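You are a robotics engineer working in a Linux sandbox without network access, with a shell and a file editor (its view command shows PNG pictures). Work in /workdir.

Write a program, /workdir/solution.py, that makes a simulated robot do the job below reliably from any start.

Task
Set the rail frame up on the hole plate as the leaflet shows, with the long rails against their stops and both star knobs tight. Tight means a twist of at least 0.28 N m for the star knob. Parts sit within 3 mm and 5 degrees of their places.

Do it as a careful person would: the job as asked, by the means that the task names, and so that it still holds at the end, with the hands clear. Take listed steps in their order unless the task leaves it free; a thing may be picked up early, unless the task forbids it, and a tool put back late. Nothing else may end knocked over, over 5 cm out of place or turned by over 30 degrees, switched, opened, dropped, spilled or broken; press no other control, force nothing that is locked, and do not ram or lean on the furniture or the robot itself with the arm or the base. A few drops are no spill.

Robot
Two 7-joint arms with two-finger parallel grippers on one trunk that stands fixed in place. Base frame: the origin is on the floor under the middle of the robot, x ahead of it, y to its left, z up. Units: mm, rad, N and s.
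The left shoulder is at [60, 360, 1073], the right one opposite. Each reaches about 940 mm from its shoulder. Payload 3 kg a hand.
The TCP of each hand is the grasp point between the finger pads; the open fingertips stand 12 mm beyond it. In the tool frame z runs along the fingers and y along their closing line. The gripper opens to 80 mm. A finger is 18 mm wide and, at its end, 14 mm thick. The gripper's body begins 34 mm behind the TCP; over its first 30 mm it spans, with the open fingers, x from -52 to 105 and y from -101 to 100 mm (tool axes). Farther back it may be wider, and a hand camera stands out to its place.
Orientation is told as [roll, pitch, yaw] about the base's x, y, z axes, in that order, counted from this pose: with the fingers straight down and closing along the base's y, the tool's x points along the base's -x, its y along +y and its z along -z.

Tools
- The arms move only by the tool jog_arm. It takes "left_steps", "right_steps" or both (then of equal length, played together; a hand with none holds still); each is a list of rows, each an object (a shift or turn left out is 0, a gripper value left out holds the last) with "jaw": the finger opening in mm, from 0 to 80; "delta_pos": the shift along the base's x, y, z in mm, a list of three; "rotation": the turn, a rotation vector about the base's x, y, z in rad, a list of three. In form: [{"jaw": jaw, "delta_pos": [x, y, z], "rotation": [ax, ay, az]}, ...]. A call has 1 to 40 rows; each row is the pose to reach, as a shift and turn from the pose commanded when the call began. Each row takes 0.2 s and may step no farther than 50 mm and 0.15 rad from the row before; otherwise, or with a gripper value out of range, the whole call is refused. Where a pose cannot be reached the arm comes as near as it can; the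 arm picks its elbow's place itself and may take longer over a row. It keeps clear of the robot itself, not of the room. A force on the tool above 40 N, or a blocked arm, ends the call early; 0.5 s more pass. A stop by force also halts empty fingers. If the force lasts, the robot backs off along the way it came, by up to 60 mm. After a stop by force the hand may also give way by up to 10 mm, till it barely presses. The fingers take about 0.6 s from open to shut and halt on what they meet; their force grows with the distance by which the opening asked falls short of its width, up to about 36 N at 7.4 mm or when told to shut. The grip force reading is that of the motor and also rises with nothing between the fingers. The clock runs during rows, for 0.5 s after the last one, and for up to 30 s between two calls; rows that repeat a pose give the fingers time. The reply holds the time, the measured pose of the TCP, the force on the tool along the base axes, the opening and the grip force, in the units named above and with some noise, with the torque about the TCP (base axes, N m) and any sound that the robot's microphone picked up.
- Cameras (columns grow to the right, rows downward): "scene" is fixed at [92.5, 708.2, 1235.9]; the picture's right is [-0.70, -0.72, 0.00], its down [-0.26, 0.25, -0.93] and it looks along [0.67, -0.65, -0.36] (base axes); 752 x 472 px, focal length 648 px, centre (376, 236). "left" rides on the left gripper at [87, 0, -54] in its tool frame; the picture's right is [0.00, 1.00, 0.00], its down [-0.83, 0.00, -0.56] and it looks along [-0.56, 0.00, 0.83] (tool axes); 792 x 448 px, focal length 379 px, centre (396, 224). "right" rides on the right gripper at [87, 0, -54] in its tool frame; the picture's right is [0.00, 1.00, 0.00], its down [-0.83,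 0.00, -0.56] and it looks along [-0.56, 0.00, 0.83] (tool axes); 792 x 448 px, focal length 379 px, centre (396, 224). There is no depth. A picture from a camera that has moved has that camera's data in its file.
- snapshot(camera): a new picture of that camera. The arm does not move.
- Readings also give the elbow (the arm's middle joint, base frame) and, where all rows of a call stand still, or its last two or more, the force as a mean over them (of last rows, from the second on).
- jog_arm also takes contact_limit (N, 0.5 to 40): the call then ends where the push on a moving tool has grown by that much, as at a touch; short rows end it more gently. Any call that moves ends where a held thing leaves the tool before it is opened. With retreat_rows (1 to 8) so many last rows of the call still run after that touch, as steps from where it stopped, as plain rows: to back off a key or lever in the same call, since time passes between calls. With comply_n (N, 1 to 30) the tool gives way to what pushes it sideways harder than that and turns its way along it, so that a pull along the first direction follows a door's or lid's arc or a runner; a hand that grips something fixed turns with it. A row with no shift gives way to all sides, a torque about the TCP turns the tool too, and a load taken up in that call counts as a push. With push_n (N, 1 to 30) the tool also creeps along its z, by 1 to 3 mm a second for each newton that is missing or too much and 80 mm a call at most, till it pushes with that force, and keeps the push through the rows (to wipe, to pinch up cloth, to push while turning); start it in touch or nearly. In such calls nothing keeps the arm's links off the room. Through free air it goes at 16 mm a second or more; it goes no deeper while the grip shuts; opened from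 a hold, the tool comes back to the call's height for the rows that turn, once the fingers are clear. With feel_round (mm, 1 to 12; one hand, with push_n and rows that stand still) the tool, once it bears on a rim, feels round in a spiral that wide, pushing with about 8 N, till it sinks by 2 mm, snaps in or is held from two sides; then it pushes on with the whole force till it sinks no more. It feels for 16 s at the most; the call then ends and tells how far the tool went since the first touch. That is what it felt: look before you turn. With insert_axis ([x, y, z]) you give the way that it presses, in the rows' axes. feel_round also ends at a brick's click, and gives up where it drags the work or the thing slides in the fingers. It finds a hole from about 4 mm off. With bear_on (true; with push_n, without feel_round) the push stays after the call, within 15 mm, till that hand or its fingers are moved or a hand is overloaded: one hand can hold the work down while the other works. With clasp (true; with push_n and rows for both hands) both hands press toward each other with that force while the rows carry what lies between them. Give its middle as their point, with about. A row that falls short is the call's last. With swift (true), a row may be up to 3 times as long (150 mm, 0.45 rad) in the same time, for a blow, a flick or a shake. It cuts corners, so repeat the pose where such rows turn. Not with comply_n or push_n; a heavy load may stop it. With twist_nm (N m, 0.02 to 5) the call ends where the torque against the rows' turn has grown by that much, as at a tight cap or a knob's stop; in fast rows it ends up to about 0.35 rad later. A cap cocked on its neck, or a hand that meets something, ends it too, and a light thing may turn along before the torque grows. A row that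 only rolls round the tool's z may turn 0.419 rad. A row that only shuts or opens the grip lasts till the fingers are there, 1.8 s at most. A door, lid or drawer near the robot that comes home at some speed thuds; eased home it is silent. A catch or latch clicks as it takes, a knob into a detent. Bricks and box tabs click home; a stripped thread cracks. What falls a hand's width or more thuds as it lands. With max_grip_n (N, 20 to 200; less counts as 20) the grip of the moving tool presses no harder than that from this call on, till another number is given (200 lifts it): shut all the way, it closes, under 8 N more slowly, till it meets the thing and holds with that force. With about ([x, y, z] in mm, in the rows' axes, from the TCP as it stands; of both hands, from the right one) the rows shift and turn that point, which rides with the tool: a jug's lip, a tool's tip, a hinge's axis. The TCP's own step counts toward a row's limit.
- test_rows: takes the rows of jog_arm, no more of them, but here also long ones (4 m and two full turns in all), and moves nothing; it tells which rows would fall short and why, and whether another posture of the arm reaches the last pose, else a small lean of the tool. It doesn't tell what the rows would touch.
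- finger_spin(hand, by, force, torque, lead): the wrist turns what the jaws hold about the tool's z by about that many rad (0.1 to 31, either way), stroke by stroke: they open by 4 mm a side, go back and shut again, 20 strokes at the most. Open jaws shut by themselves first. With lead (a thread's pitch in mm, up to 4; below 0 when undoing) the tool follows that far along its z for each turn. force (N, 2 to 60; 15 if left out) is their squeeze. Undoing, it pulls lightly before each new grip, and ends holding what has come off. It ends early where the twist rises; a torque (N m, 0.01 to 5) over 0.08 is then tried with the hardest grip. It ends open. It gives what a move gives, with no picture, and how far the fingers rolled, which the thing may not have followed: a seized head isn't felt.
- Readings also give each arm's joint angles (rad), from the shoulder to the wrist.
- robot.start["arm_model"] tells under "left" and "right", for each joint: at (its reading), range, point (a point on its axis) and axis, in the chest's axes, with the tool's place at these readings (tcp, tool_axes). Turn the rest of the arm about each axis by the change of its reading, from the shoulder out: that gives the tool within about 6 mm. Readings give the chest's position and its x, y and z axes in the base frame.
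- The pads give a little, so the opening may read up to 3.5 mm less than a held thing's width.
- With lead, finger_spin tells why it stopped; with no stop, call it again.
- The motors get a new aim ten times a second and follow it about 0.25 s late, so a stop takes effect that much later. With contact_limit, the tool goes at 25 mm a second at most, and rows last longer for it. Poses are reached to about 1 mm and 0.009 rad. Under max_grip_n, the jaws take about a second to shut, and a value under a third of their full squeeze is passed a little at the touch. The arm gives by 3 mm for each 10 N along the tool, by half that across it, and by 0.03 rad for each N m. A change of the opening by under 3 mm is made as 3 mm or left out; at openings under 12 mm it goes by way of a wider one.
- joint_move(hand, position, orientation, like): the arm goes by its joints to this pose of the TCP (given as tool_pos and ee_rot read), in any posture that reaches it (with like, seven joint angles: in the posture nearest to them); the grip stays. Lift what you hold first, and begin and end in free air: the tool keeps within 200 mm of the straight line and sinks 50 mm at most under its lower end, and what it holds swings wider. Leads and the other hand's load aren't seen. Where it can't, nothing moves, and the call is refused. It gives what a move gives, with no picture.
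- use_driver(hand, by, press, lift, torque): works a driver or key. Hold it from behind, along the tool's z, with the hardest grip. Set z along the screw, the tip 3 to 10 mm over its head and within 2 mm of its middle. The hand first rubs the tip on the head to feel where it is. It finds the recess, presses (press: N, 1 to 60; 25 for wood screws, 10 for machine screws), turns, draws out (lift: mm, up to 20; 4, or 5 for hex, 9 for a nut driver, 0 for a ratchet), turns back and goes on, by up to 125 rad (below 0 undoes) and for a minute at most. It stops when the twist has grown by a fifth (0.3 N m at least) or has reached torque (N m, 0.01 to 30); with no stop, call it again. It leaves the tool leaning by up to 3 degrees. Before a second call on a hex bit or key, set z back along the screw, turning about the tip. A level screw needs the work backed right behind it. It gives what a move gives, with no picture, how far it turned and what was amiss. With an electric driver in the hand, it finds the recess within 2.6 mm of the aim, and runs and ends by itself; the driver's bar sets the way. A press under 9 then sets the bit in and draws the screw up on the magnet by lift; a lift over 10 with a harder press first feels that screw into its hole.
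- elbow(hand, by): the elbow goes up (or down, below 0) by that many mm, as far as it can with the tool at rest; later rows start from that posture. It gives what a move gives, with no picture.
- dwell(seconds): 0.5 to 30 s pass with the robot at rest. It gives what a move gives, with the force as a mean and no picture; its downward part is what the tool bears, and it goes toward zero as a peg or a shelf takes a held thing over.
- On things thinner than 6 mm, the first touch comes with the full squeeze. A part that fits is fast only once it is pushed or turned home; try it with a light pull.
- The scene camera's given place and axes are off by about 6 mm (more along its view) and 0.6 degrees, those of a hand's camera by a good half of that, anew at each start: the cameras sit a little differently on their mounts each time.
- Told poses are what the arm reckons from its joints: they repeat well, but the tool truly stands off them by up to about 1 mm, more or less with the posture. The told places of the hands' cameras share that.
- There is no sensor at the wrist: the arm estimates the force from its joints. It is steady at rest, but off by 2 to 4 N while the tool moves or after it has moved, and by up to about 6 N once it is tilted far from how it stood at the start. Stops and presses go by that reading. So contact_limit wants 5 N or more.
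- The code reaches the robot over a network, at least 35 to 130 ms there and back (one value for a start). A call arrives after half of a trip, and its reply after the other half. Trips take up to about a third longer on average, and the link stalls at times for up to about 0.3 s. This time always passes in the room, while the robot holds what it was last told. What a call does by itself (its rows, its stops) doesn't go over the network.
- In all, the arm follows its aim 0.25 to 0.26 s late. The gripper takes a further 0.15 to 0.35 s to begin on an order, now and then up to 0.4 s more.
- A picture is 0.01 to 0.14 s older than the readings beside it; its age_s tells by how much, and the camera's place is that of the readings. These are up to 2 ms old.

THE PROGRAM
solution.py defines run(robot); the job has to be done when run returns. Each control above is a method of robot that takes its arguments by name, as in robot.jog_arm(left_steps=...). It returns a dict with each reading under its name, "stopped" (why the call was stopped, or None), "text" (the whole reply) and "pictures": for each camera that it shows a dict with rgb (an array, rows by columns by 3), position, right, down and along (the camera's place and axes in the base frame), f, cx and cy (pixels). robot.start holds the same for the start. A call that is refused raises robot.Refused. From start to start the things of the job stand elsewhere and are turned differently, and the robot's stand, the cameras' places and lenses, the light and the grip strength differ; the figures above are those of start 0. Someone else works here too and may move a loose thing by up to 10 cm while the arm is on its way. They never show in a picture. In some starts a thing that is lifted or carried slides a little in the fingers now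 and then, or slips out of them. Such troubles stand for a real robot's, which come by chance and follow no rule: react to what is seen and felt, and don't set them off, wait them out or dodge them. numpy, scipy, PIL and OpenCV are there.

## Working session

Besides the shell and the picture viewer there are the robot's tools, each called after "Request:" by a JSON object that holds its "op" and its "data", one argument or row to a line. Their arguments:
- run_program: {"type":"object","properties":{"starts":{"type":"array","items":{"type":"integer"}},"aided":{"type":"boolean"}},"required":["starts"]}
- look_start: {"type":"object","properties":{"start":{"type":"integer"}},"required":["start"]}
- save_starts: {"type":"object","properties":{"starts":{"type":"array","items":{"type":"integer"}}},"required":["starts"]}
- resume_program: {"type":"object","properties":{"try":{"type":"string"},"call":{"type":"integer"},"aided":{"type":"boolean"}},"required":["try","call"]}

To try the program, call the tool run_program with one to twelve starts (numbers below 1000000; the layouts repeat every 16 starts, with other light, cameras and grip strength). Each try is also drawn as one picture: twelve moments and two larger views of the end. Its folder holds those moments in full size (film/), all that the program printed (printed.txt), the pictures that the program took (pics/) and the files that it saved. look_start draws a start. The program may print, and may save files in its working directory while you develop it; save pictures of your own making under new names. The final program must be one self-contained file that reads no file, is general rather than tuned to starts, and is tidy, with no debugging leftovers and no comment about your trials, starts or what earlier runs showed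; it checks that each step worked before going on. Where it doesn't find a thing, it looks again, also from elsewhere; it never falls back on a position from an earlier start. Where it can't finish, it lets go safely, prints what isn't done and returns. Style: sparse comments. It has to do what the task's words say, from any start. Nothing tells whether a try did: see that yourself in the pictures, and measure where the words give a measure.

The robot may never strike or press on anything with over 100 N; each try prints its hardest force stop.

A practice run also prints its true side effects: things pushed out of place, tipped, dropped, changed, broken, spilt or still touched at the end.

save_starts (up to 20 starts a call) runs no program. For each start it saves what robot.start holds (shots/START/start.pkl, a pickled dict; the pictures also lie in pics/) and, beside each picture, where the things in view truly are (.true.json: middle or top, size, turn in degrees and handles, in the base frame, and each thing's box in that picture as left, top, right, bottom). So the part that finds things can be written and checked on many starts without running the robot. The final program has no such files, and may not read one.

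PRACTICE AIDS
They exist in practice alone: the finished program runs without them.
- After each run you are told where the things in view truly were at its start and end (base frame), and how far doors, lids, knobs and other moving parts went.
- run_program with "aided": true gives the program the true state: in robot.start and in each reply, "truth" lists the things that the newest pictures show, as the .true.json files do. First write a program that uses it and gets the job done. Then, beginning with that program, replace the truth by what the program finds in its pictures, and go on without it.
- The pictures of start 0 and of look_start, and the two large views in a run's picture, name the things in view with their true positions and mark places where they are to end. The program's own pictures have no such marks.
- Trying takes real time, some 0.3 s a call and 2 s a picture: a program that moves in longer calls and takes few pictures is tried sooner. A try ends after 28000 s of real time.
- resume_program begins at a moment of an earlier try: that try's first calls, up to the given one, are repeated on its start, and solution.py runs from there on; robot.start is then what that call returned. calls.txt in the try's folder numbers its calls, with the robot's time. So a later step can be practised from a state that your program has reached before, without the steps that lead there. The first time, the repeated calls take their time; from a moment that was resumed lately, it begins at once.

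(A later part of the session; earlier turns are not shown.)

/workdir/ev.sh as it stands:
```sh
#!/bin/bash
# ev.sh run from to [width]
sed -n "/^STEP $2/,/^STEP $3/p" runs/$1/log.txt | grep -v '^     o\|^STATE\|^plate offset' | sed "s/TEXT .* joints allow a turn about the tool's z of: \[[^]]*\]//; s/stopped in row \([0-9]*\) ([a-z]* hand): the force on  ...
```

View /tmp/a.png

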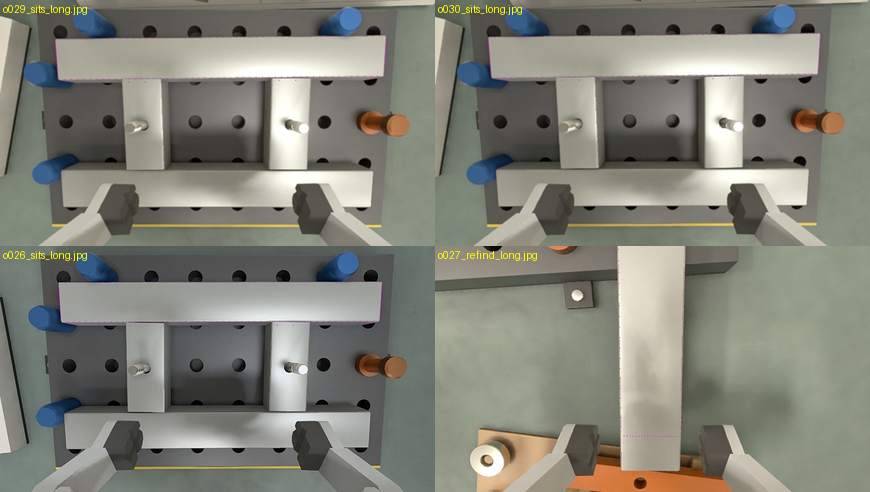

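```bash
cd /workdir && for s in 203 206 207 197; do echo == $s; ./ev.sh 013_start$s 'long rails' 'left clamp' | grep 'jaw 6\|jaw 70\|sits long' | cut -c1-90; done; grep -h 'spot long' runs/013*/log.txt | awk '{print $NF}' | sort | tr '\n' ' '; grep -h 'spot long' runs/013_start202/log.txt;  ./ev.sh 013_start202 'far long' 'sliding' | grep 'refind\|grip\|sits\|spot'
```

```text
== 203
 506.1 r jog 2 [ 0.13 -25. 27.36] F [-2.6, 0.9, 1.3] jaw 68.4 0.0 
sits long rail [-1.25 0.13 0.46] 0 0.81
 526.7 r jog 2 [ 0.3 -25.56 27.61] F [-1.0, 1.3, 1.8] jaw 68.4 0.1 
sits long rail [-1.83 -0.64 0.14] -3 0.78
 547.1 r jog 2 [ -0.06 -24.86 26.73] F [-1.7, 2.2, 0.2] jaw 68.2 0.1 
sits long rail [-1.87 -0.26 0.12] -1 0.78
 567.6 r jog 2 [ 0.19 -24.27 26.16] F [-0.4, 2.4, 2.0] jaw 68.6 0.0 
sits long rail [-1.04 -0.52 0.57] 2 0.82
sits long rail [1.31 0.02 0.6 ] 5 0.8
 589.1 r jog 2 [ -0.09 -24.19 27.45] F [-4.5, -0.2, 2.2] jaw 68.2 0.0 
sits long rail [-1.84 -0.59 0.31] -2 0.77
== 206
 499.2 r jog 2 [ -0.04 -25.21 27.17] F [-0.3, 0.7, 1.8] jaw 68.2 0.1 
sits long rail [-1.62 -3.35 -0.07] -2 0.85
 519.1 r jog 2 [ -0.13 -24.54 26.07] F [-2.5, -1.2, 0.3] jaw 68.2 0.1 
sits long rail [-1.38 -2.71 -0.16] 0 0.88
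 539.0 r jog 2 [ -0.23 -25.19 26.64] F [-4.1, 0.1, 0.5] jaw 68.2 0.1 
sits long rail [-1.6 -2.41 -0.13] -2 0.86
 558.7 r jog 2 [ -0.35 -24.26 26.61] F [1.0, 0.6, -0.2] jaw 68.2 0.1 stopped in row 1 (rig
sits long rail [ 0.48 -1.87 -0.08] 1 0.88
 578.0 r jog 2 [ -0.47 -24.96 26.05] F [-2.1, -0.8, 1.5] jaw 68.2 0.1 
sits long rail [ 0.56 -1.92 -0.13] 1 0.88
== 207
 511.2 r jog 2 [ -0.17 -24.7 27.8 ] F [-1.6, -2.0, 1.6] jaw 68.5 0.1 
sits long rail [-1.2 -4.38 0.66] 13 0.81
 530.3 r jog 2 [ -0.15 -24.25 27.7 ] F [2.1, 0.8, -1.6] jaw 68.8 0.0 stopped in row 1 (rig
sits long rail [-0.38 -4.32 0.81] 7 0.83
 549.3 r jog 2 [ -0.04 -25.18 27.26] F [-0.8, 0.3, 1.1] jaw 68.5 0.0 
sits long rail [-1.33 0.04 0.66] -2 0.39
 568.2 r jog 2 [ -0.2 -24.85 26.33] F [-0.3, 0.5, -0.2] jaw 68.4 0.0 
sits long rail [ 0.28 -4.39 0.74] 1 0.84
 587.5 r jog 2 [ -0.18 -24.72 26.61] F [-2.5, -1.8, 0.8] jaw 68.5 0.0 
sits long rail [ 0.42 -4.33 0.66] 1 0.86
== 197
 517.4 r jog 2 [ 0.24 -25.27 27.63] F [-2.2, -1.8, 1.5] jaw 68.5 0.0 
sits long rail [-1.25 -0.32 0.21] -11 0.4
 537.8 r jog 2 [ -0.1 -24.21 26.76] F [0.3, 2.1, 1.1] jaw 68.6 0.0 
sits long rail [-0.75 -0.91 0.41] 8 0.41
sits long rail [-0.03 0.08 0.32] -2 0.81
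0.45 0.46 0.51 0.79 0.8 0.8 0.8 0.81 0.82 0.83 0.83 0.85 0.85 0.86 0.86 0.86 0.87 0.88 0.88 0.88 0.89 0.89 0.91 0.91 spot long rail [-188.13 -212.94  -27.95] 0.46
spot long rail [-201.98  223.27  -27.6 ] 0.87
refind long rail [-188.9 -212.85 -27.85] [-0.78 0.08 0.1 ] 0.81 True
grip long rail [0. 0.21 0.71] [ 0.26 -18.12 -5.77] 0.86 0.91
sits long rail [0.69 0.21 0.71] 0 0.89
```

```bash
cd /workdir && ls && ls src && wc -l src/* && cat build.sh && cat src/a_head.py src/b_shapes.py
```

```text
base.py
build.sh
dev.py
e1.py
e2.py
ev.sh
geo.py
montage.py
pics
runs
sheet.py
shots
solution.py
src
src_v1
start0
t_bias.py
t_cal.py
t_det.py
t_det2.py
t_dim.py
t_hand.py
t_held.py
t_leaf.py
t_list.py
t_long.py
t_plan.py
t_plate.py
t_shape.py
t_shape2.py
t_wash.py
tmp
a_head.py
b_shapes.py
c_picture.py
d_plate.py
e_fit.py
f_hand.py
g_plan.py
h_cell.py
i_job.py
x_debug.py
y_r2.py
y_r3.py
y_run.py
   92 src/a_head.py
  124 src/b_shapes.py
   83 src/c_picture.py
  108 src/d_plate.py
  189 src/e_fit.py
  148 src/f_hand.py
   50 src/g_plan.py
  133 src/h_cell.py
  312 src/i_job.py
   53 src/x_debug.py
   14 src/y_r2.py
   22 src/y_r3.py
   15 src/y_run.py
 1343 total
#!/bin/bash
cd /workdir/src; cat [a-w]_*.py x_debug.py ${1:-y_run.py} > ../solution.py; python -m pyflakes ../solution.py 2>/dev/null; python -c "compile(open('../solution.py').read(),'s','exec')"
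"""Sets the rail frame up on the hole plate, in the order of the leaflet.

Both hand cameras are calibrated on the plate's hole grid. Every part is found by fitting its
outline to a picture, is measured again in the fingers, and is checked after it is let go.
Poses are 4 x 4 matrices in mm, counted from the middle of the plate's top: x away from the
robot, y to its left. A part's origin is the middle of its underside.
"""
import itertools

import cv2
import numpy as np
from scipy.optimize import least_squares
from scipy.spatial.transform import Rotation

UP = np.array([0.0, 0.0, 1.0])
TABLE = -28.0
FINGERS_DOWN = np.diag([-1.0, 1.0, -1.0])


class Trouble(Exception):
    """The job cannot go on."""


class Setback(Trouble):
    """A step did not work out, but may be tried again."""


# ---------------------------------------------------------------- poses

def turn(x=0.0, y=0.0, z=0.0):
    return Rotation.from_rotvec([x, y, z]).as_matrix()


def rotvec(R):
    return Rotation.from_matrix(R).as_rotvec()


def pose(p=(0, 0, 0), R=np.eye(3)):
    T = np.eye(4)
    T[:3, :3], T[:3, 3] = R, p
    return T


def inverse(T):
    return pose(-T[:3, :3].T @ T[:3, 3], T[:3, :3].T)


def apply(T, points):
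    return np.asarray(points, float) @ T[:3, :3].T + T[:3, 3]


def shifted(T, shift):
    return pose(T[:3, 3] + shift, T[:3, :3])


def raised(T, height):
    return shifted(T, height * UP)


def spun(T, angle):
    return T @ pose(R=turn(z=angle))


def heading(T):
    return np.arctan2(T[1, 0], T[0, 0])


def apart(A, B):
    return np.linalg.norm(A[:2, 3] - B[:2, 3])


def askew(A, B):
    return np.linalg.norm(rotvec(A[:3, :3] @ B[:3, :3].T))


def lean(T):
    return np.arccos(min(1.0, abs(T[2, 2])))


def wrap(angle, period=2 * np.pi):
    return (angle + period / 2) % period - period / 2


def unit(v):
    return v / (np.linalg.norm(v, axis=-1, keepdims=True) + 1e-12)


def aim(yaw, tilt):
    """Tool axes: `yaw` is where the camera stands from the fingers, `tilt` raises that side."""
    return turn(z=yaw) @ turn(y=-tilt) @ turn(z=np.pi) @ FINGERS_DOWN


# ---------------------------------------------------------------- shapes

def circle(radius, z=0.0, count=56):
    a = np.linspace(0, 2 * np.pi, count, endpoint=False)
    return np.c_[radius * np.cos(a), radius * np.sin(a), np.full(count, float(z))]


def lattice(xs, ys, zs):
    return np.stack(np.meshgrid(xs, ys, zs, indexing='ij'), -1).reshape(-1, 3).astype(float)


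def line(a, b, group, spacing=3.0):
    count = max(2, int(np.linalg.norm(np.subtract(b, a)) / spacing))
    along = unit(np.subtract(b, a, dtype=float))
    return np.c_[np.linspace(a, b, count + 2)[1:-1], np.tile([*along, group], (count, 1))]


def loop(points, group=None):
    quarters = 4 * np.arange(len(points)) // len(points)
    along = unit(np.roll(points, -1, 0) - np.roll(points, 1, 0))
    return np.c_[points, along, quarters if group is None else np.full(len(points), group)]


class Shape:
    """A kind of part. `edges` has rows of a point, a direction and the side that it belongs to."""
    MARCH = np.cumsum(np.linspace(0.9, 4.0, 22))

    def hides(self, points, eye):
        along = points[:, None] + unit(eye - points)[:, None] * self.MARCH[:, None]
        return (self.depth(along) > 0.12).any(1)

    def outline(self, eye):
        rows = np.vstack([self.edges, *self.flanks(eye)])
        return rows[~self.hides(rows[:, :3], eye)]

    def flanks(self, eye):
        return []


class Turned(Shape):
    LOBE_DEPTH = 2.8

    def __init__(self, name, colour, profile, rims, hole=0.0, lobes=0):
        self.name, self.colour, self.lobes = name, colour, lobes
        self.z, self.r = np.array(profile, float).T
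        self.height = self.z[-1]
        self.length = self.width = 2 * self.r.max()
        self.period = 2 * np.pi / lobes if lobes else 0.0
        bore = [loop(circle(hole / 2, self.height, 28), 4)] if hole else []
        self.edges = np.vstack([loop(self.rim(*profile[i])) for i in rims] + bore)
        self.skin = np.vstack([circle(0.7 * r, z, 12) for z, r in profile[rims[0]:]])
        self.cloud = np.vstack([circle(np.interp(z, self.z, self.r), z, 16)
                                for z in np.linspace(0, self.height, 10)] + [self.height * UP])

    def lobed(self, radius):
        return (radius > 15) * bool(self.lobes)

    def rim(self, z, radius):
        points = circle(radius, z, 84 if self.lobes else 56)
        wave = np.sin(self.lobes / 2 * np.arctan2(points[:, 1], points[:, 0])) ** 2
        points[:, :2] *= 1 - self.lobed(radius) * self.LOBE_DEPTH / radius * wave[:, None]
        return points

    def depth(self, points):
        z = points[..., 2]
        radius = np.interp(z, self.z, self.r)
        inward = radius - self.LOBE_DEPTH * self.lobed(radius) - np.hypot(points[..., 0], points[..., 1])
        return np.minimum(inward, np.minimum(z, self.height - z))

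    def flanks(self, eye):
        lines, away = [], np.hypot(*eye[:2])
        for z0, z1, r, r1 in zip(self.z, self.z[1:], self.r, self.r[1:]):
            if r == r1 < away and z1 - z0 > 5 and not self.lobed(r):
                for a in np.arctan2(eye[1], eye[0]) + np.arccos(r / away) * np.array([-1, 1]):
                    ends = ([r * np.cos(a), r * np.sin(a), z] for z in (z0, z1))
                    lines.append(line(*ends, a // (np.pi / 2) % 4, 1.5))
        return lines


class Block(Shape):
    def __init__(self, name, colour, length, width, height, hole=0.0, bevel=0.0):
        self.name, self.colour, self.period = name, colour, np.pi
        self.length, self.width, self.height = length, width, height
        self.half = np.array([length, width - 2 * bevel, height]) / 2
        corners = np.array([[1, 1], [-1, 1], [-1, -1], [1, -1]]) * self.half[:2]
        lines = [loop(circle(hole / 2, height, 28), 4)] if hole else []
        for side, (a, b) in enumerate(zip(corners, np.roll(corners, 1, 0))):
            spacing = max(2.0, np.linalg.norm(a - b) / 50)
            lines += [line([*a, height], [*b, height], side, spacing),
                      line([*a, 0], [*b, 0], side, 3 * spacing), line([*a, 0], [*a, height], side, 7.0)]
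        self.edges = np.vstack(lines)
        self.skin = lattice(np.linspace(-0.45, 0.45, 30) * length, np.array([-0.3, 0.3]) * width, height)
        self.cloud = lattice(*(np.linspace(-n / 2, n / 2, int(n / 9) + 2) for n in (length, width)), height)

    def depth(self, points):
        return (self.half - np.abs(points - self.half * UP)).min(-1)


PIN = Turned('stop pin', 'blue', [(0, 7.85), (20, 7.85), (20, 12.5), (53, 12.5), (58, 10)], rims=(2, 3, 4))
POST = Turned('earth post', 'orange', [(0, 7.85), (20, 7.85), (20, 13), (28, 13), (28, 8), (54, 8), (54, 11),
                                       (62, 11), (64, 9)], rims=(2, 3, 6, 7, 8))
WASHER = Turned('washer', 'grey', [(0, 14.5), (0.5, 15), (7.3, 15), (8, 14.5)], rims=(1, 3), hole=12)
KNOB = Turned('star knob', 'black', [(0, 11), (20, 11), (20, 18), (23, 21), (32, 21), (35, 18)],
              rims=(0, 3, 4, 5), lobes=7)
STUD = Turned('stud', 'grey', [(0, 5), (62, 5), (63, 4)], rims=(1, 2))
SHORT_RAIL = Block('short rail', 'bright', 93, 40, 30, hole=11, bevel=0.6)
LONG_RAIL = Block('long rail', 'bright', 324, 40, 30, bevel=0.6)
BAR = Block('clamp bar', 'orange', 160, 25, 12, hole=11)
RACK = Block('pin rack', 'bright', 194, 94, 26)
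PLATE = Block('plate', 'grey', 250, 400, 28)


def turned_like(place, T, shape):
    """A place, turned about the upright as nearly like T as the part's shape allows."""
    twist = heading(T) - heading(place)
    return spun(place, twist - wrap(twist, np.pi) if isinstance(shape, Block) else twist)


class Part:
    def __init__(self, shape, where=None, placed=False):
        self.shape, self.pose, self.placed = shape, where, placed
        self.seen = None
```

```bash
cd /workdir && cat src/c_picture.py src/d_plate.py src/e_fit.py
```

```text
# ---------------------------------------------------------------- pictures

CAMERA_ON_TOOL = pose([86.5, 0, -52.8], turn(y=-0.5972) @ turn(z=np.pi / 2))


def finger_boxes(jaw):
    """The two fingers as boxes (low corner, high corner) in the tool frame."""
    half = jaw / 2
    boxes = [([-10, half, -13], [10, half + 14.5, 12]), ([-10.5, half + 2, -36], [10.5, half + 27, -14])]
    return boxes + [([lo[0], -hi[1], lo[2]], [hi[0], -lo[1], hi[2]]) for lo, hi in boxes]


def sample(image, uv):
    flat = np.asarray(uv, np.float32).reshape(-1, 2)
    padded = np.pad(flat, ((0, -len(flat) % 1024 or 1024), (0, 0))).reshape(-1, 1024, 2)
    values = cv2.remap(image, padded, None, cv2.INTER_LINEAR, borderMode=cv2.BORDER_REPLICATE)
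    tail = image.shape[2:]
    return values.reshape(-1, *tail)[:len(flat)].reshape(*np.shape(uv)[:-1], *tail)


def edge_tensor(tone):
    gx, gy = (cv2.Sobel(tone, cv2.CV_32F, *order, scale=0.125) for order in ((1, 0), (0, 1)))
    return np.dstack([(gx * gx).sum(2), (gx * gy).sum(2), (gy * gy).sum(2)])


def edge_strength(tensor, nx, ny):
    """Colour step across the normal (nx, ny), less half of that along the edge."""
    xx, xy, yy = np.moveaxis(tensor, -1, 0)
    across = np.maximum(nx * nx * xx + 2 * nx * ny * xy + ny * ny * yy, 0)
    return np.maximum(np.sqrt(across) - 0.5 * np.sqrt(np.maximum(xx + yy - across, 0)), 0)


class Picture:
    def __init__(self, raw, jaw, mount=np.zeros(6), frame=np.eye(4)):
        self.raw = raw  #D
        self.jaw = jaw
        self.f, self.centre = raw['f'], np.array([raw['cx'], raw['cy']])
        self.size = np.array(raw['rgb'].shape[1::-1])
        axes = np.stack([raw['right'], raw['down'], raw['along']], 1)
        self.told = inverse(frame) @ pose(raw['position'], Rotation.from_matrix(axes).as_matrix())
        self.tool = self.told @ inverse(CAMERA_ON_TOOL)
        self.rgb = cv2.GaussianBlur(raw['rgb'].astype(np.float32), (0, 0), 0.8)
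        r, g, b = np.moveaxis(np.log(self.rgb + 20), -1, 0)
        chroma = cv2.GaussianBlur(np.dstack([r - g, b - g]), (0, 0), 0.7)
        self.tone = np.dstack([(r + g + b) / 3, 1.5 * chroma])
        self.tensor, self.linear = edge_tensor(self.tone), edge_tensor(self.rgb)
        self.grain = np.sqrt(np.median(self.tensor[..., 0] + self.tensor[..., 2]))
        self.correct(mount)
        self.unhidden = np.ones(self.rgb.shape[:2], np.float32)
        for box in finger_boxes(jaw):
            corners = self.project(apply(self.tool, lattice(*zip(*box))))
            cv2.fillConvexPoly(self.unhidden, cv2.convexHull(np.rint(corners).astype(np.int32)), 0.0)
        self.unhidden = cv2.erode(self.unhidden, np.ones((7, 7), np.uint8))

    def correct(self, mount):
        self.camera = self.told @ pose(mount[:3], turn(*mount[3:]))
        self.eye = self.camera[:3, 3]

    def project(self, points):
        q = (points - self.eye) @ self.camera[:3, :3]
        return self.centre + self.f * q[..., :2] / np.maximum(q[..., 2:], 1.0)

    def on_level(self, uv, z):
        rays = np.c_[(uv - self.centre) / self.f, np.ones(len(uv))] @ self.camera[:3, :3].T
        return self.eye + rays * (z - self.eye[2]) / rays[:, 2:]

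    def clearness(self, strength):
        return strength ** 2 / (strength ** 2 + (0.006 + self.grain) ** 2)

    def shows(self, points, border=4):
        """Which points lie in the picture and not behind a finger."""
        uv = self.project(points)
        seen = ((uv > border) & (uv < self.size - 1 - border)).all(-1)
        to_tool = inverse(self.tool)
        eye = apply(to_tool, self.eye)
        step = 1 / (apply(to_tool, points) - eye + 1e-9)
        for lo, hi in finger_boxes(self.jaw):
            a, b = (np.array(lo) - 0.8 - eye) * step, (np.array(hi) + 0.8 - eye) * step
            enter, leave = np.minimum(a, b).max(-1), np.maximum(a, b).min(-1)
            seen &= (enter > leave) | (enter > 1)
        return seen


# ---------------------------------------------------------------- the plate

PITCH = 50.0
HOLES = np.array([[x, y, 0] for x in range(-100, 101, 50) for y in range(-175, 176, 50)
                  if (x, abs(y)) != (0, 75)], float)


def dark_spots(picture):
    grey = picture.rgb.mean(2)
    ground = cv2.medianBlur(grey.astype(np.uint8), 61).astype(np.float32)
    spots = []
    mask = (grey + 3 < 0.68 * (ground + 3)).astype(np.uint8)
    for contour in cv2.findContours(mask, cv2.RETR_EXTERNAL, cv2.CHAIN_APPROX_NONE)[0]:
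        area = cv2.contourArea(contour)
        if 20 < area < 2000 and len(contour) > 5:
            middle, (a, b), _ = cv2.fitEllipse(contour)
            if min(a, b) > 0.45 * max(a, b) and area > 0.88 * np.pi * a * b / 4:
                spots.append(middle)
    return np.array(spots).reshape(-1, 2)


def find_plate(picture):
    """The plate's pose from its hole grid alone; the pitch gives the height."""
    spots = dark_spots(picture)
    if len(spots) < 25:
        return None
    q = picture.on_level(spots, picture.eye[2] - 1)[:, :2] - picture.eye[:2]
    steps = q[:, None] - q
    length = np.linalg.norm(steps, axis=2) + 9 * np.eye(len(q))
    steps = steps[np.abs(length / np.median(length.min(1)) - 1.02) < 0.1]
    yaw = np.angle(np.exp(4j * np.arctan2(steps[:, 1], steps[:, 0])).sum()) / 4
    depth = PITCH / np.linalg.norm(steps, axis=1).mean()
    R = turn(z=yaw)
    q = depth * q @ R[:2, :2]
    middles = (q[:, None] - HOLES[:, :2]).reshape(-1, 2)
    votes = (np.linalg.norm(middles[:, None] - middles, axis=2) < 9).sum(1)
    off = np.linalg.norm(middles - middles[votes.argmax()], axis=1)
    if votes.max() < 28 or votes[off > 25].max() > votes.max() - 3:
        return None
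    return pose(picture.eye + R @ np.r_[middles[off < 9].mean(0), -depth], R)


def measure_holes(picture, plate, search):
    """The holes that show as dark discs: their places on the plate and in the picture."""
    angles = np.linspace(0, 2 * np.pi, 40, endpoint=False)
    ring = np.stack([np.cos(angles), np.sin(angles), 0 * angles], 1)
    design = np.c_[ring[:, :2], np.ones(len(ring))]
    grey = picture.rgb.mean(2)
    found = []
    for hole in HOLES:
        middle, radius = apply(plate, hole), 8.0
        if not picture.shows(middle + 10 * ring).all():
            continue
        for span in (search, 1.5, 1.5):
            radii = radius + np.linspace(-span, span, 61)
            profile = sample(grey, picture.project(middle + ring[:, None] * radii[:, None]))
            rise = np.gradient(cv2.GaussianBlur(profile, (21, 1), 9 / span), axis=1)
            reach, weight = radii[rise.argmax(1)], np.ones(len(ring))
            for _ in range(6):
                x = np.linalg.lstsq(design * weight[:, None], reach * weight, rcond=None)[0]
                miss = design @ x - reach
                weight = 1 / np.sqrt(1 + (miss / 0.2) ** 2)
            middle, radius = middle + [x[0], x[1], 0], x[2]
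        if np.mean(np.abs(miss) < 0.35) > 0.7 and 7.3 < radius < 8.7:
            found.append(np.r_[hole, picture.project(middle)])
    found = np.array(found).reshape(-1, 5)
    return found[:, :3], found[:, 3:]


def snap_to_spots(picture, plate):
    """The plate, shifted by less than half a pitch so that its holes meet the dark spots."""
    spots = picture.on_level(dark_spots(picture), plate[2, 3])
    shifts = (spots[:, None] - apply(plate, HOLES)).reshape(-1, 3)
    shifts = shifts[np.linalg.norm(shifts, axis=1) < 0.4 * PITCH]
    return shifted(plate, np.median(shifts, axis=0)) if len(shifts) > 4 else plate


def calibrate(pictures, plate):
    """The camera's error on its mount, the plate's pose and the median miss in pixels."""
    def plate_at(x):
        return pose(x[6:9], turn(z=x[9]))

    def misses(x):
        rows = []
        for picture, (holes, uv) in zip(pictures, views):
            picture.correct(x[:6])
            rows.append((picture.project(apply(plate_at(x), holes)) - uv).ravel())
        return np.concatenate(rows + [x[:6] / [30, 30, 30, 0.05, 0.05, 0.05]])

    x = np.r_[np.zeros(6), plate[:3, 3], heading(plate)]
    views = [measure_holes(p, snap_to_spots(p, plate), 4.5) for p in pictures]
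    for _ in range(2):
        x = least_squares(misses, x, loss='soft_l1', f_scale=0.4, x_scale='jac').x
        miss = np.median(np.abs(misses(x)))
        views = [measure_holes(p, plate_at(x), 2.0) for p in pictures]
    if sum(len(holes) > 7 for holes, _ in views) < 4:
        miss = np.inf
    return x[:6], plate_at(x), miss


def plate_offset(picture):
    """How far from where it is reckoned the plate appears in one picture."""
    holes, uv = measure_holes(picture, np.eye(4), 2.0)
    if len(holes) < 3:
        return np.zeros(3)
    return np.median(picture.on_level(uv, 0.0) - holes, axis=0)


# ---------------------------------------------------------------- finding parts

def resting(shape, slide=20.0, rise=0.6):
    """How far a part that stands on something may be from a guess: three shifts, three turns."""
    return np.array([slide, slide, rise, 1e-4, 1e-4, 0.3 if shape.period else 1e-4])


def seen_edges(picture, shape, T, covers=()):
    """A part's visible edge points, with their normals in the picture, pixels to a mm and sides."""
    rows = shape.outline(apply(inverse(T), picture.eye))
    points = apply(T, rows[:, :3])
    step = picture.project(points + rows[:, 3:6] @ T[:3, :3].T) - picture.project(points)
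    scale = picture.f / np.maximum((points - picture.eye) @ picture.camera[:3, 2], 1)
    keep = picture.shows(points) & (np.linalg.norm(step, axis=1) > 0.2 * scale)
    for cover in covers:
        back = inverse(cover.pose)
        keep &= ~cover.shape.hides(apply(back, points), apply(back, picture.eye))
    return points[keep], unit(step[keep]) @ [[0, 1], [-1, 0]], scale[keep], rows[keep, 6]


def nearest_edges(picture, uv, normals, reach):
    """For each point, the offset in pixels to the likeliest edge within reach, and its clearness."""
    def strength(tensor, offsets):
        values = sample(tensor, uv[:, None] + normals[:, None] * offsets[..., None])
        return edge_strength(values, normals[:, :1], normals[:, 1:])

    shares = np.linspace(-1, 1, 41)
    profile = strength(picture.tensor, reach[:, None] * shares)
    inner = profile[:, 1:-1]
    clear = picture.clearness(inner) * ((inner >= profile[:, :-2]) & (inner > profile[:, 2:]))
    best = (clear * np.sqrt(inner) * np.exp(-1.2 * shares[1:-1] ** 2)).argmax(1)
    offset = shares[best + 1] * reach
    for _ in range(2):
        fan = offset[:, None] + np.linspace(-1.5, 1.5, 7)
        mass = strength(picture.linear, fan) ** 3 + 1e-9
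        offset = (fan * mass).sum(1) / mass.sum(1)
    return offset, clear[np.arange(len(uv)), best]


def fit(pictures, shape, guess, spread, frame=None, reach=4.0, covers=()):
    """Fits a part's outline; returns its pose and how well the pictures bear it out, from 0 to 1.

    `spread` says how freely it may shift along and turn about the axes of `frame`.
    """
    frame = pose(guess[:3, 3]) if frame is None else frame
    x, T = np.zeros(6), guess
    for span in np.geomspace(reach, 0.8, 6):
        found = []
        for picture in pictures:
            points, normals, scale, sides = seen_edges(picture, shape, T, covers)
            if len(points) < 12:
                continue
            uv, width = picture.project(points), np.maximum(span * scale, 2.5)
            push = np.stack([10 * ((picture.project(points + 0.1 * axis) - uv) * normals).sum(1)
                             for axis in frame[:3, :3].T], 1)
            slope = np.c_[push, np.cross(apply(inverse(frame), points), push)]
            found.append((slope, *nearest_edges(picture, uv, normals, width), width, sides))
        if not found:
            return guess, 0.0
        slope, offset, clear, width, sides = map(np.concatenate, zip(*found))
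        step = np.zeros(6)
        for soft in (1.0, 0.5, 0.3, 0.25, 0.25):
            weight = 0.3 * clear / (1 + ((offset - slope @ step) / (soft * width)) ** 2) ** 2
            normal = slope.T @ (slope * weight[:, None]) + np.diag(spread ** -2.0)
            step = np.linalg.solve(normal, slope.T @ (weight * offset) - x / spread ** 2)
        x = x + step
        T = frame @ pose(x[:3], turn(*x[3:])) @ inverse(frame) @ guess
    support = clear * np.exp(-((offset - slope @ step) / (0.5 * width)) ** 2)
    weakest = min([support[sides == k].mean() for k in range(5) if (sides == k).sum() > 7] + [support.mean()])
    return T, 0.6 * support.mean() + 0.4 * weakest


def held_at(picture, shape, expected):
    """A held part's pose in the tool frame; it may have slid down or swung between the pads."""
    guess, across = picture.tool @ expected, picture.tool[:3, 1]
    frame = pose(picture.tool[:3, 3], turn(z=np.arctan2(-across[0], across[1])))
    firm, slack = np.array([[0.8, 0.5, 0.8, 0.008, 0.012, 0.008], [0.8, 0.5, 3.0, 0.008, 0.05, 0.008]])
    T, score = fit([picture], shape, guess, firm, frame, reach=2.5)
    first = score  #D
    score += 0.03
    for drop, swing in itertools.product((0, 3, 6, 10, -3), (0, -0.08, 0.08, -0.17, 0.17, -0.28, 0.28)):
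        other = frame @ pose(-drop * UP, turn(y=swing)) @ inverse(frame) @ guess
        for reach in (3.0, 1.5):
            other, merit = fit([picture], shape, other, slack, frame, reach)
            if merit < score - 0.15:
                break
        merit -= 0.003 * abs(drop) + 0.1 * abs(swing)
        if merit > score:
            T, score = other, merit
    change = inverse(frame) @ T @ inverse(guess) @ frame  #D
    note('grip', shape.name, change[:3, 3], 1000 * rotvec(change[:3, :3]), round(first, 2), round(score, 2))  #D
    overlay(picture, shape, T, 'grip')  #D
    return inverse(picture.tool) @ T


def coloured_right(picture, shape, T):
    points = apply(T, shape.skin)
    points = points[picture.shows(points)]
    if len(points) < 0.25 * len(shape.skin):
        return False
    light, red, blue = sample(picture.tone, picture.project(points)).T
    warmth, light = red - blue, light - np.median(picture.tone[::4, ::4, 0])
    if shape.colour == 'blue':
        return np.mean(warmth < -0.5) > 0.3
    if shape.colour == 'orange':
        return np.mean(warmth > 0.55) > 0.25
    lit = {'black': light < 0, 'bright': light > -0.2, 'grey': True}[shape.colour]
    return np.mean((np.abs(warmth) < 0.55) & lit) > 0.65


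def top_view(picture, level, cell):
    """Edge clearness in twelve directions on a level, as maps over x and y, and their corner."""
    corners = picture.on_level(np.array([[0, 0], [1, 0], [0, 1], [1, 1]]) * picture.size, level)[:, :2]
    low = np.maximum(corners.min(0), picture.eye[:2] - 420)
    high = np.minimum(corners.max(0), picture.eye[:2] + 420)
    xs, ys = (np.arange(a, b, cell) for a, b in zip(low, high))
    uv = picture.project(lattice(xs, ys, level)).reshape(len(xs), len(ys), 2)
    by_x, by_y = np.gradient(uv, axis=0), np.gradient(uv, axis=1)
    tensor = sample(cv2.GaussianBlur(picture.tensor, (0, 0), 0.8), uv)
    inside = ((uv > 2) & (uv < picture.size - 3)).all(-1) & (sample(picture.unhidden, uv) > 0.5)
    maps = []
    for angle in np.arange(12) * np.pi / 12:
        along = unit(np.cos(angle) * by_x + np.sin(angle) * by_y).astype(np.float32)
        strength = edge_strength(tensor, along[..., 1], -along[..., 0])
        maps.append(np.where(inside, picture.clearness(0.5 * strength), 0.2))
    return np.array(maps, np.float32), low


def top_matches(picture, shape, base, count=14):
    """Poses at which the top of a part that stands at height `base` matches the picture best."""
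    cell = 1.5 if shape.length > 50 else 1.0
    rows = shape.edges[shape.edges[:, 2] > shape.height - 5.5]
    rows = rows[::max(1, len(rows) // 60)]
    maps, low = top_view(picture, base + rows[:, 2].mean(), cell)
    pad = int((shape.length + shape.width) / 2 / cell)
    nx, ny = maps.shape[1:]
    maps = np.pad(maps, ((0, 0), (pad, pad), (pad, pad)), constant_values=0.2)
    best, best_yaw = np.zeros((2, nx, ny), np.float32)
    for yaw in np.arange(0, shape.period + 1e-6, 3.0 * cell / shape.length):
        places = np.rint(rows[:, :3] @ turn(z=yaw).T / cell).astype(int) + pad
        bins = np.rint((np.arctan2(rows[:, 4], rows[:, 3]) + yaw) * 12 / np.pi).astype(int) % 12
        total = np.zeros((nx, ny), np.float32)
        for (i, j, _), k in zip(places, bins):
            total += maps[k, i:i + nx, j:j + ny]
        best_yaw[total > best] = yaw
        best = np.maximum(best, total)
    peaks = np.argwhere((best == cv2.dilate(best, np.ones((13, 13), np.uint8))) & (best > 0.3 * len(rows)))
    peaks = peaks[np.argsort(-best[tuple(peaks.T)])[:count]]
    return [pose([*(low + cell * at), base], turn(z=best_yaw[tuple(at)])) for at in peaks]


def in_view(picture, shape, T):
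    """The share of a part's top that the picture shows."""
    return picture.shows(apply(T, shape.edges[shape.edges[:, 2] == shape.height, :3])).mean()


def sightings(picture, shape, base):
    """The parts of one kind that a picture shows, as (pose, score), the surest first."""
    fits = [fit([picture], shape, T, resting(shape)) for T in top_matches(picture, shape, base)
            if in_view(picture, shape, T) > 0.7]
    return sorted(((T, score) for T, score in fits if score > 0.3 and coloured_right(picture, shape, T)),
                  key=lambda found: -found[1])


def find_leaflet(picture):
    """Points on the leaflet's leaning board, from where its white foot meets the table."""
    xs, ys = np.arange(120, 300, 2.0), np.arange(-420, 420, 2.0)
    points = lattice(xs, ys, TABLE)
    light = sample(picture.tone, picture.project(points))[:, 0]
    shown = picture.shows(points)
    middle = np.percentile(light[shown], [25, 92]).mean()
    white = (shown & (light > middle)).reshape(len(xs), len(ys))
    foot = np.c_[xs[white.argmax(0)], ys][white.any(0)]
    best = foot[:0]
    for skew in np.arange(-0.4, 0.4, 0.01):
        across = foot @ [1, -skew]
        on_line = np.abs(across[:, None] - across) < 3
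        if len(foot) and on_line.sum(1).max() > len(best):
            best = foot[on_line[on_line.sum(1).argmax()]]
    if len(best) < 120:
        return None
    skew, offset = np.polyfit(best[:, 1], best[:, 0], 1)
    ends = np.percentile(best[:, 1], [1, 99])
    half = max(215, 430 - (ends[1] - ends[0]) / 2 - 10)
    board = lattice(0, np.arange(-half, half, 12), np.arange(0, 280, 10))
    board[:, 0] = 0.553 * board[:, 2]
    return apply(pose([offset + skew * ends.mean(), ends.mean(), TABLE], turn(z=-np.arctan(skew))), board)
```

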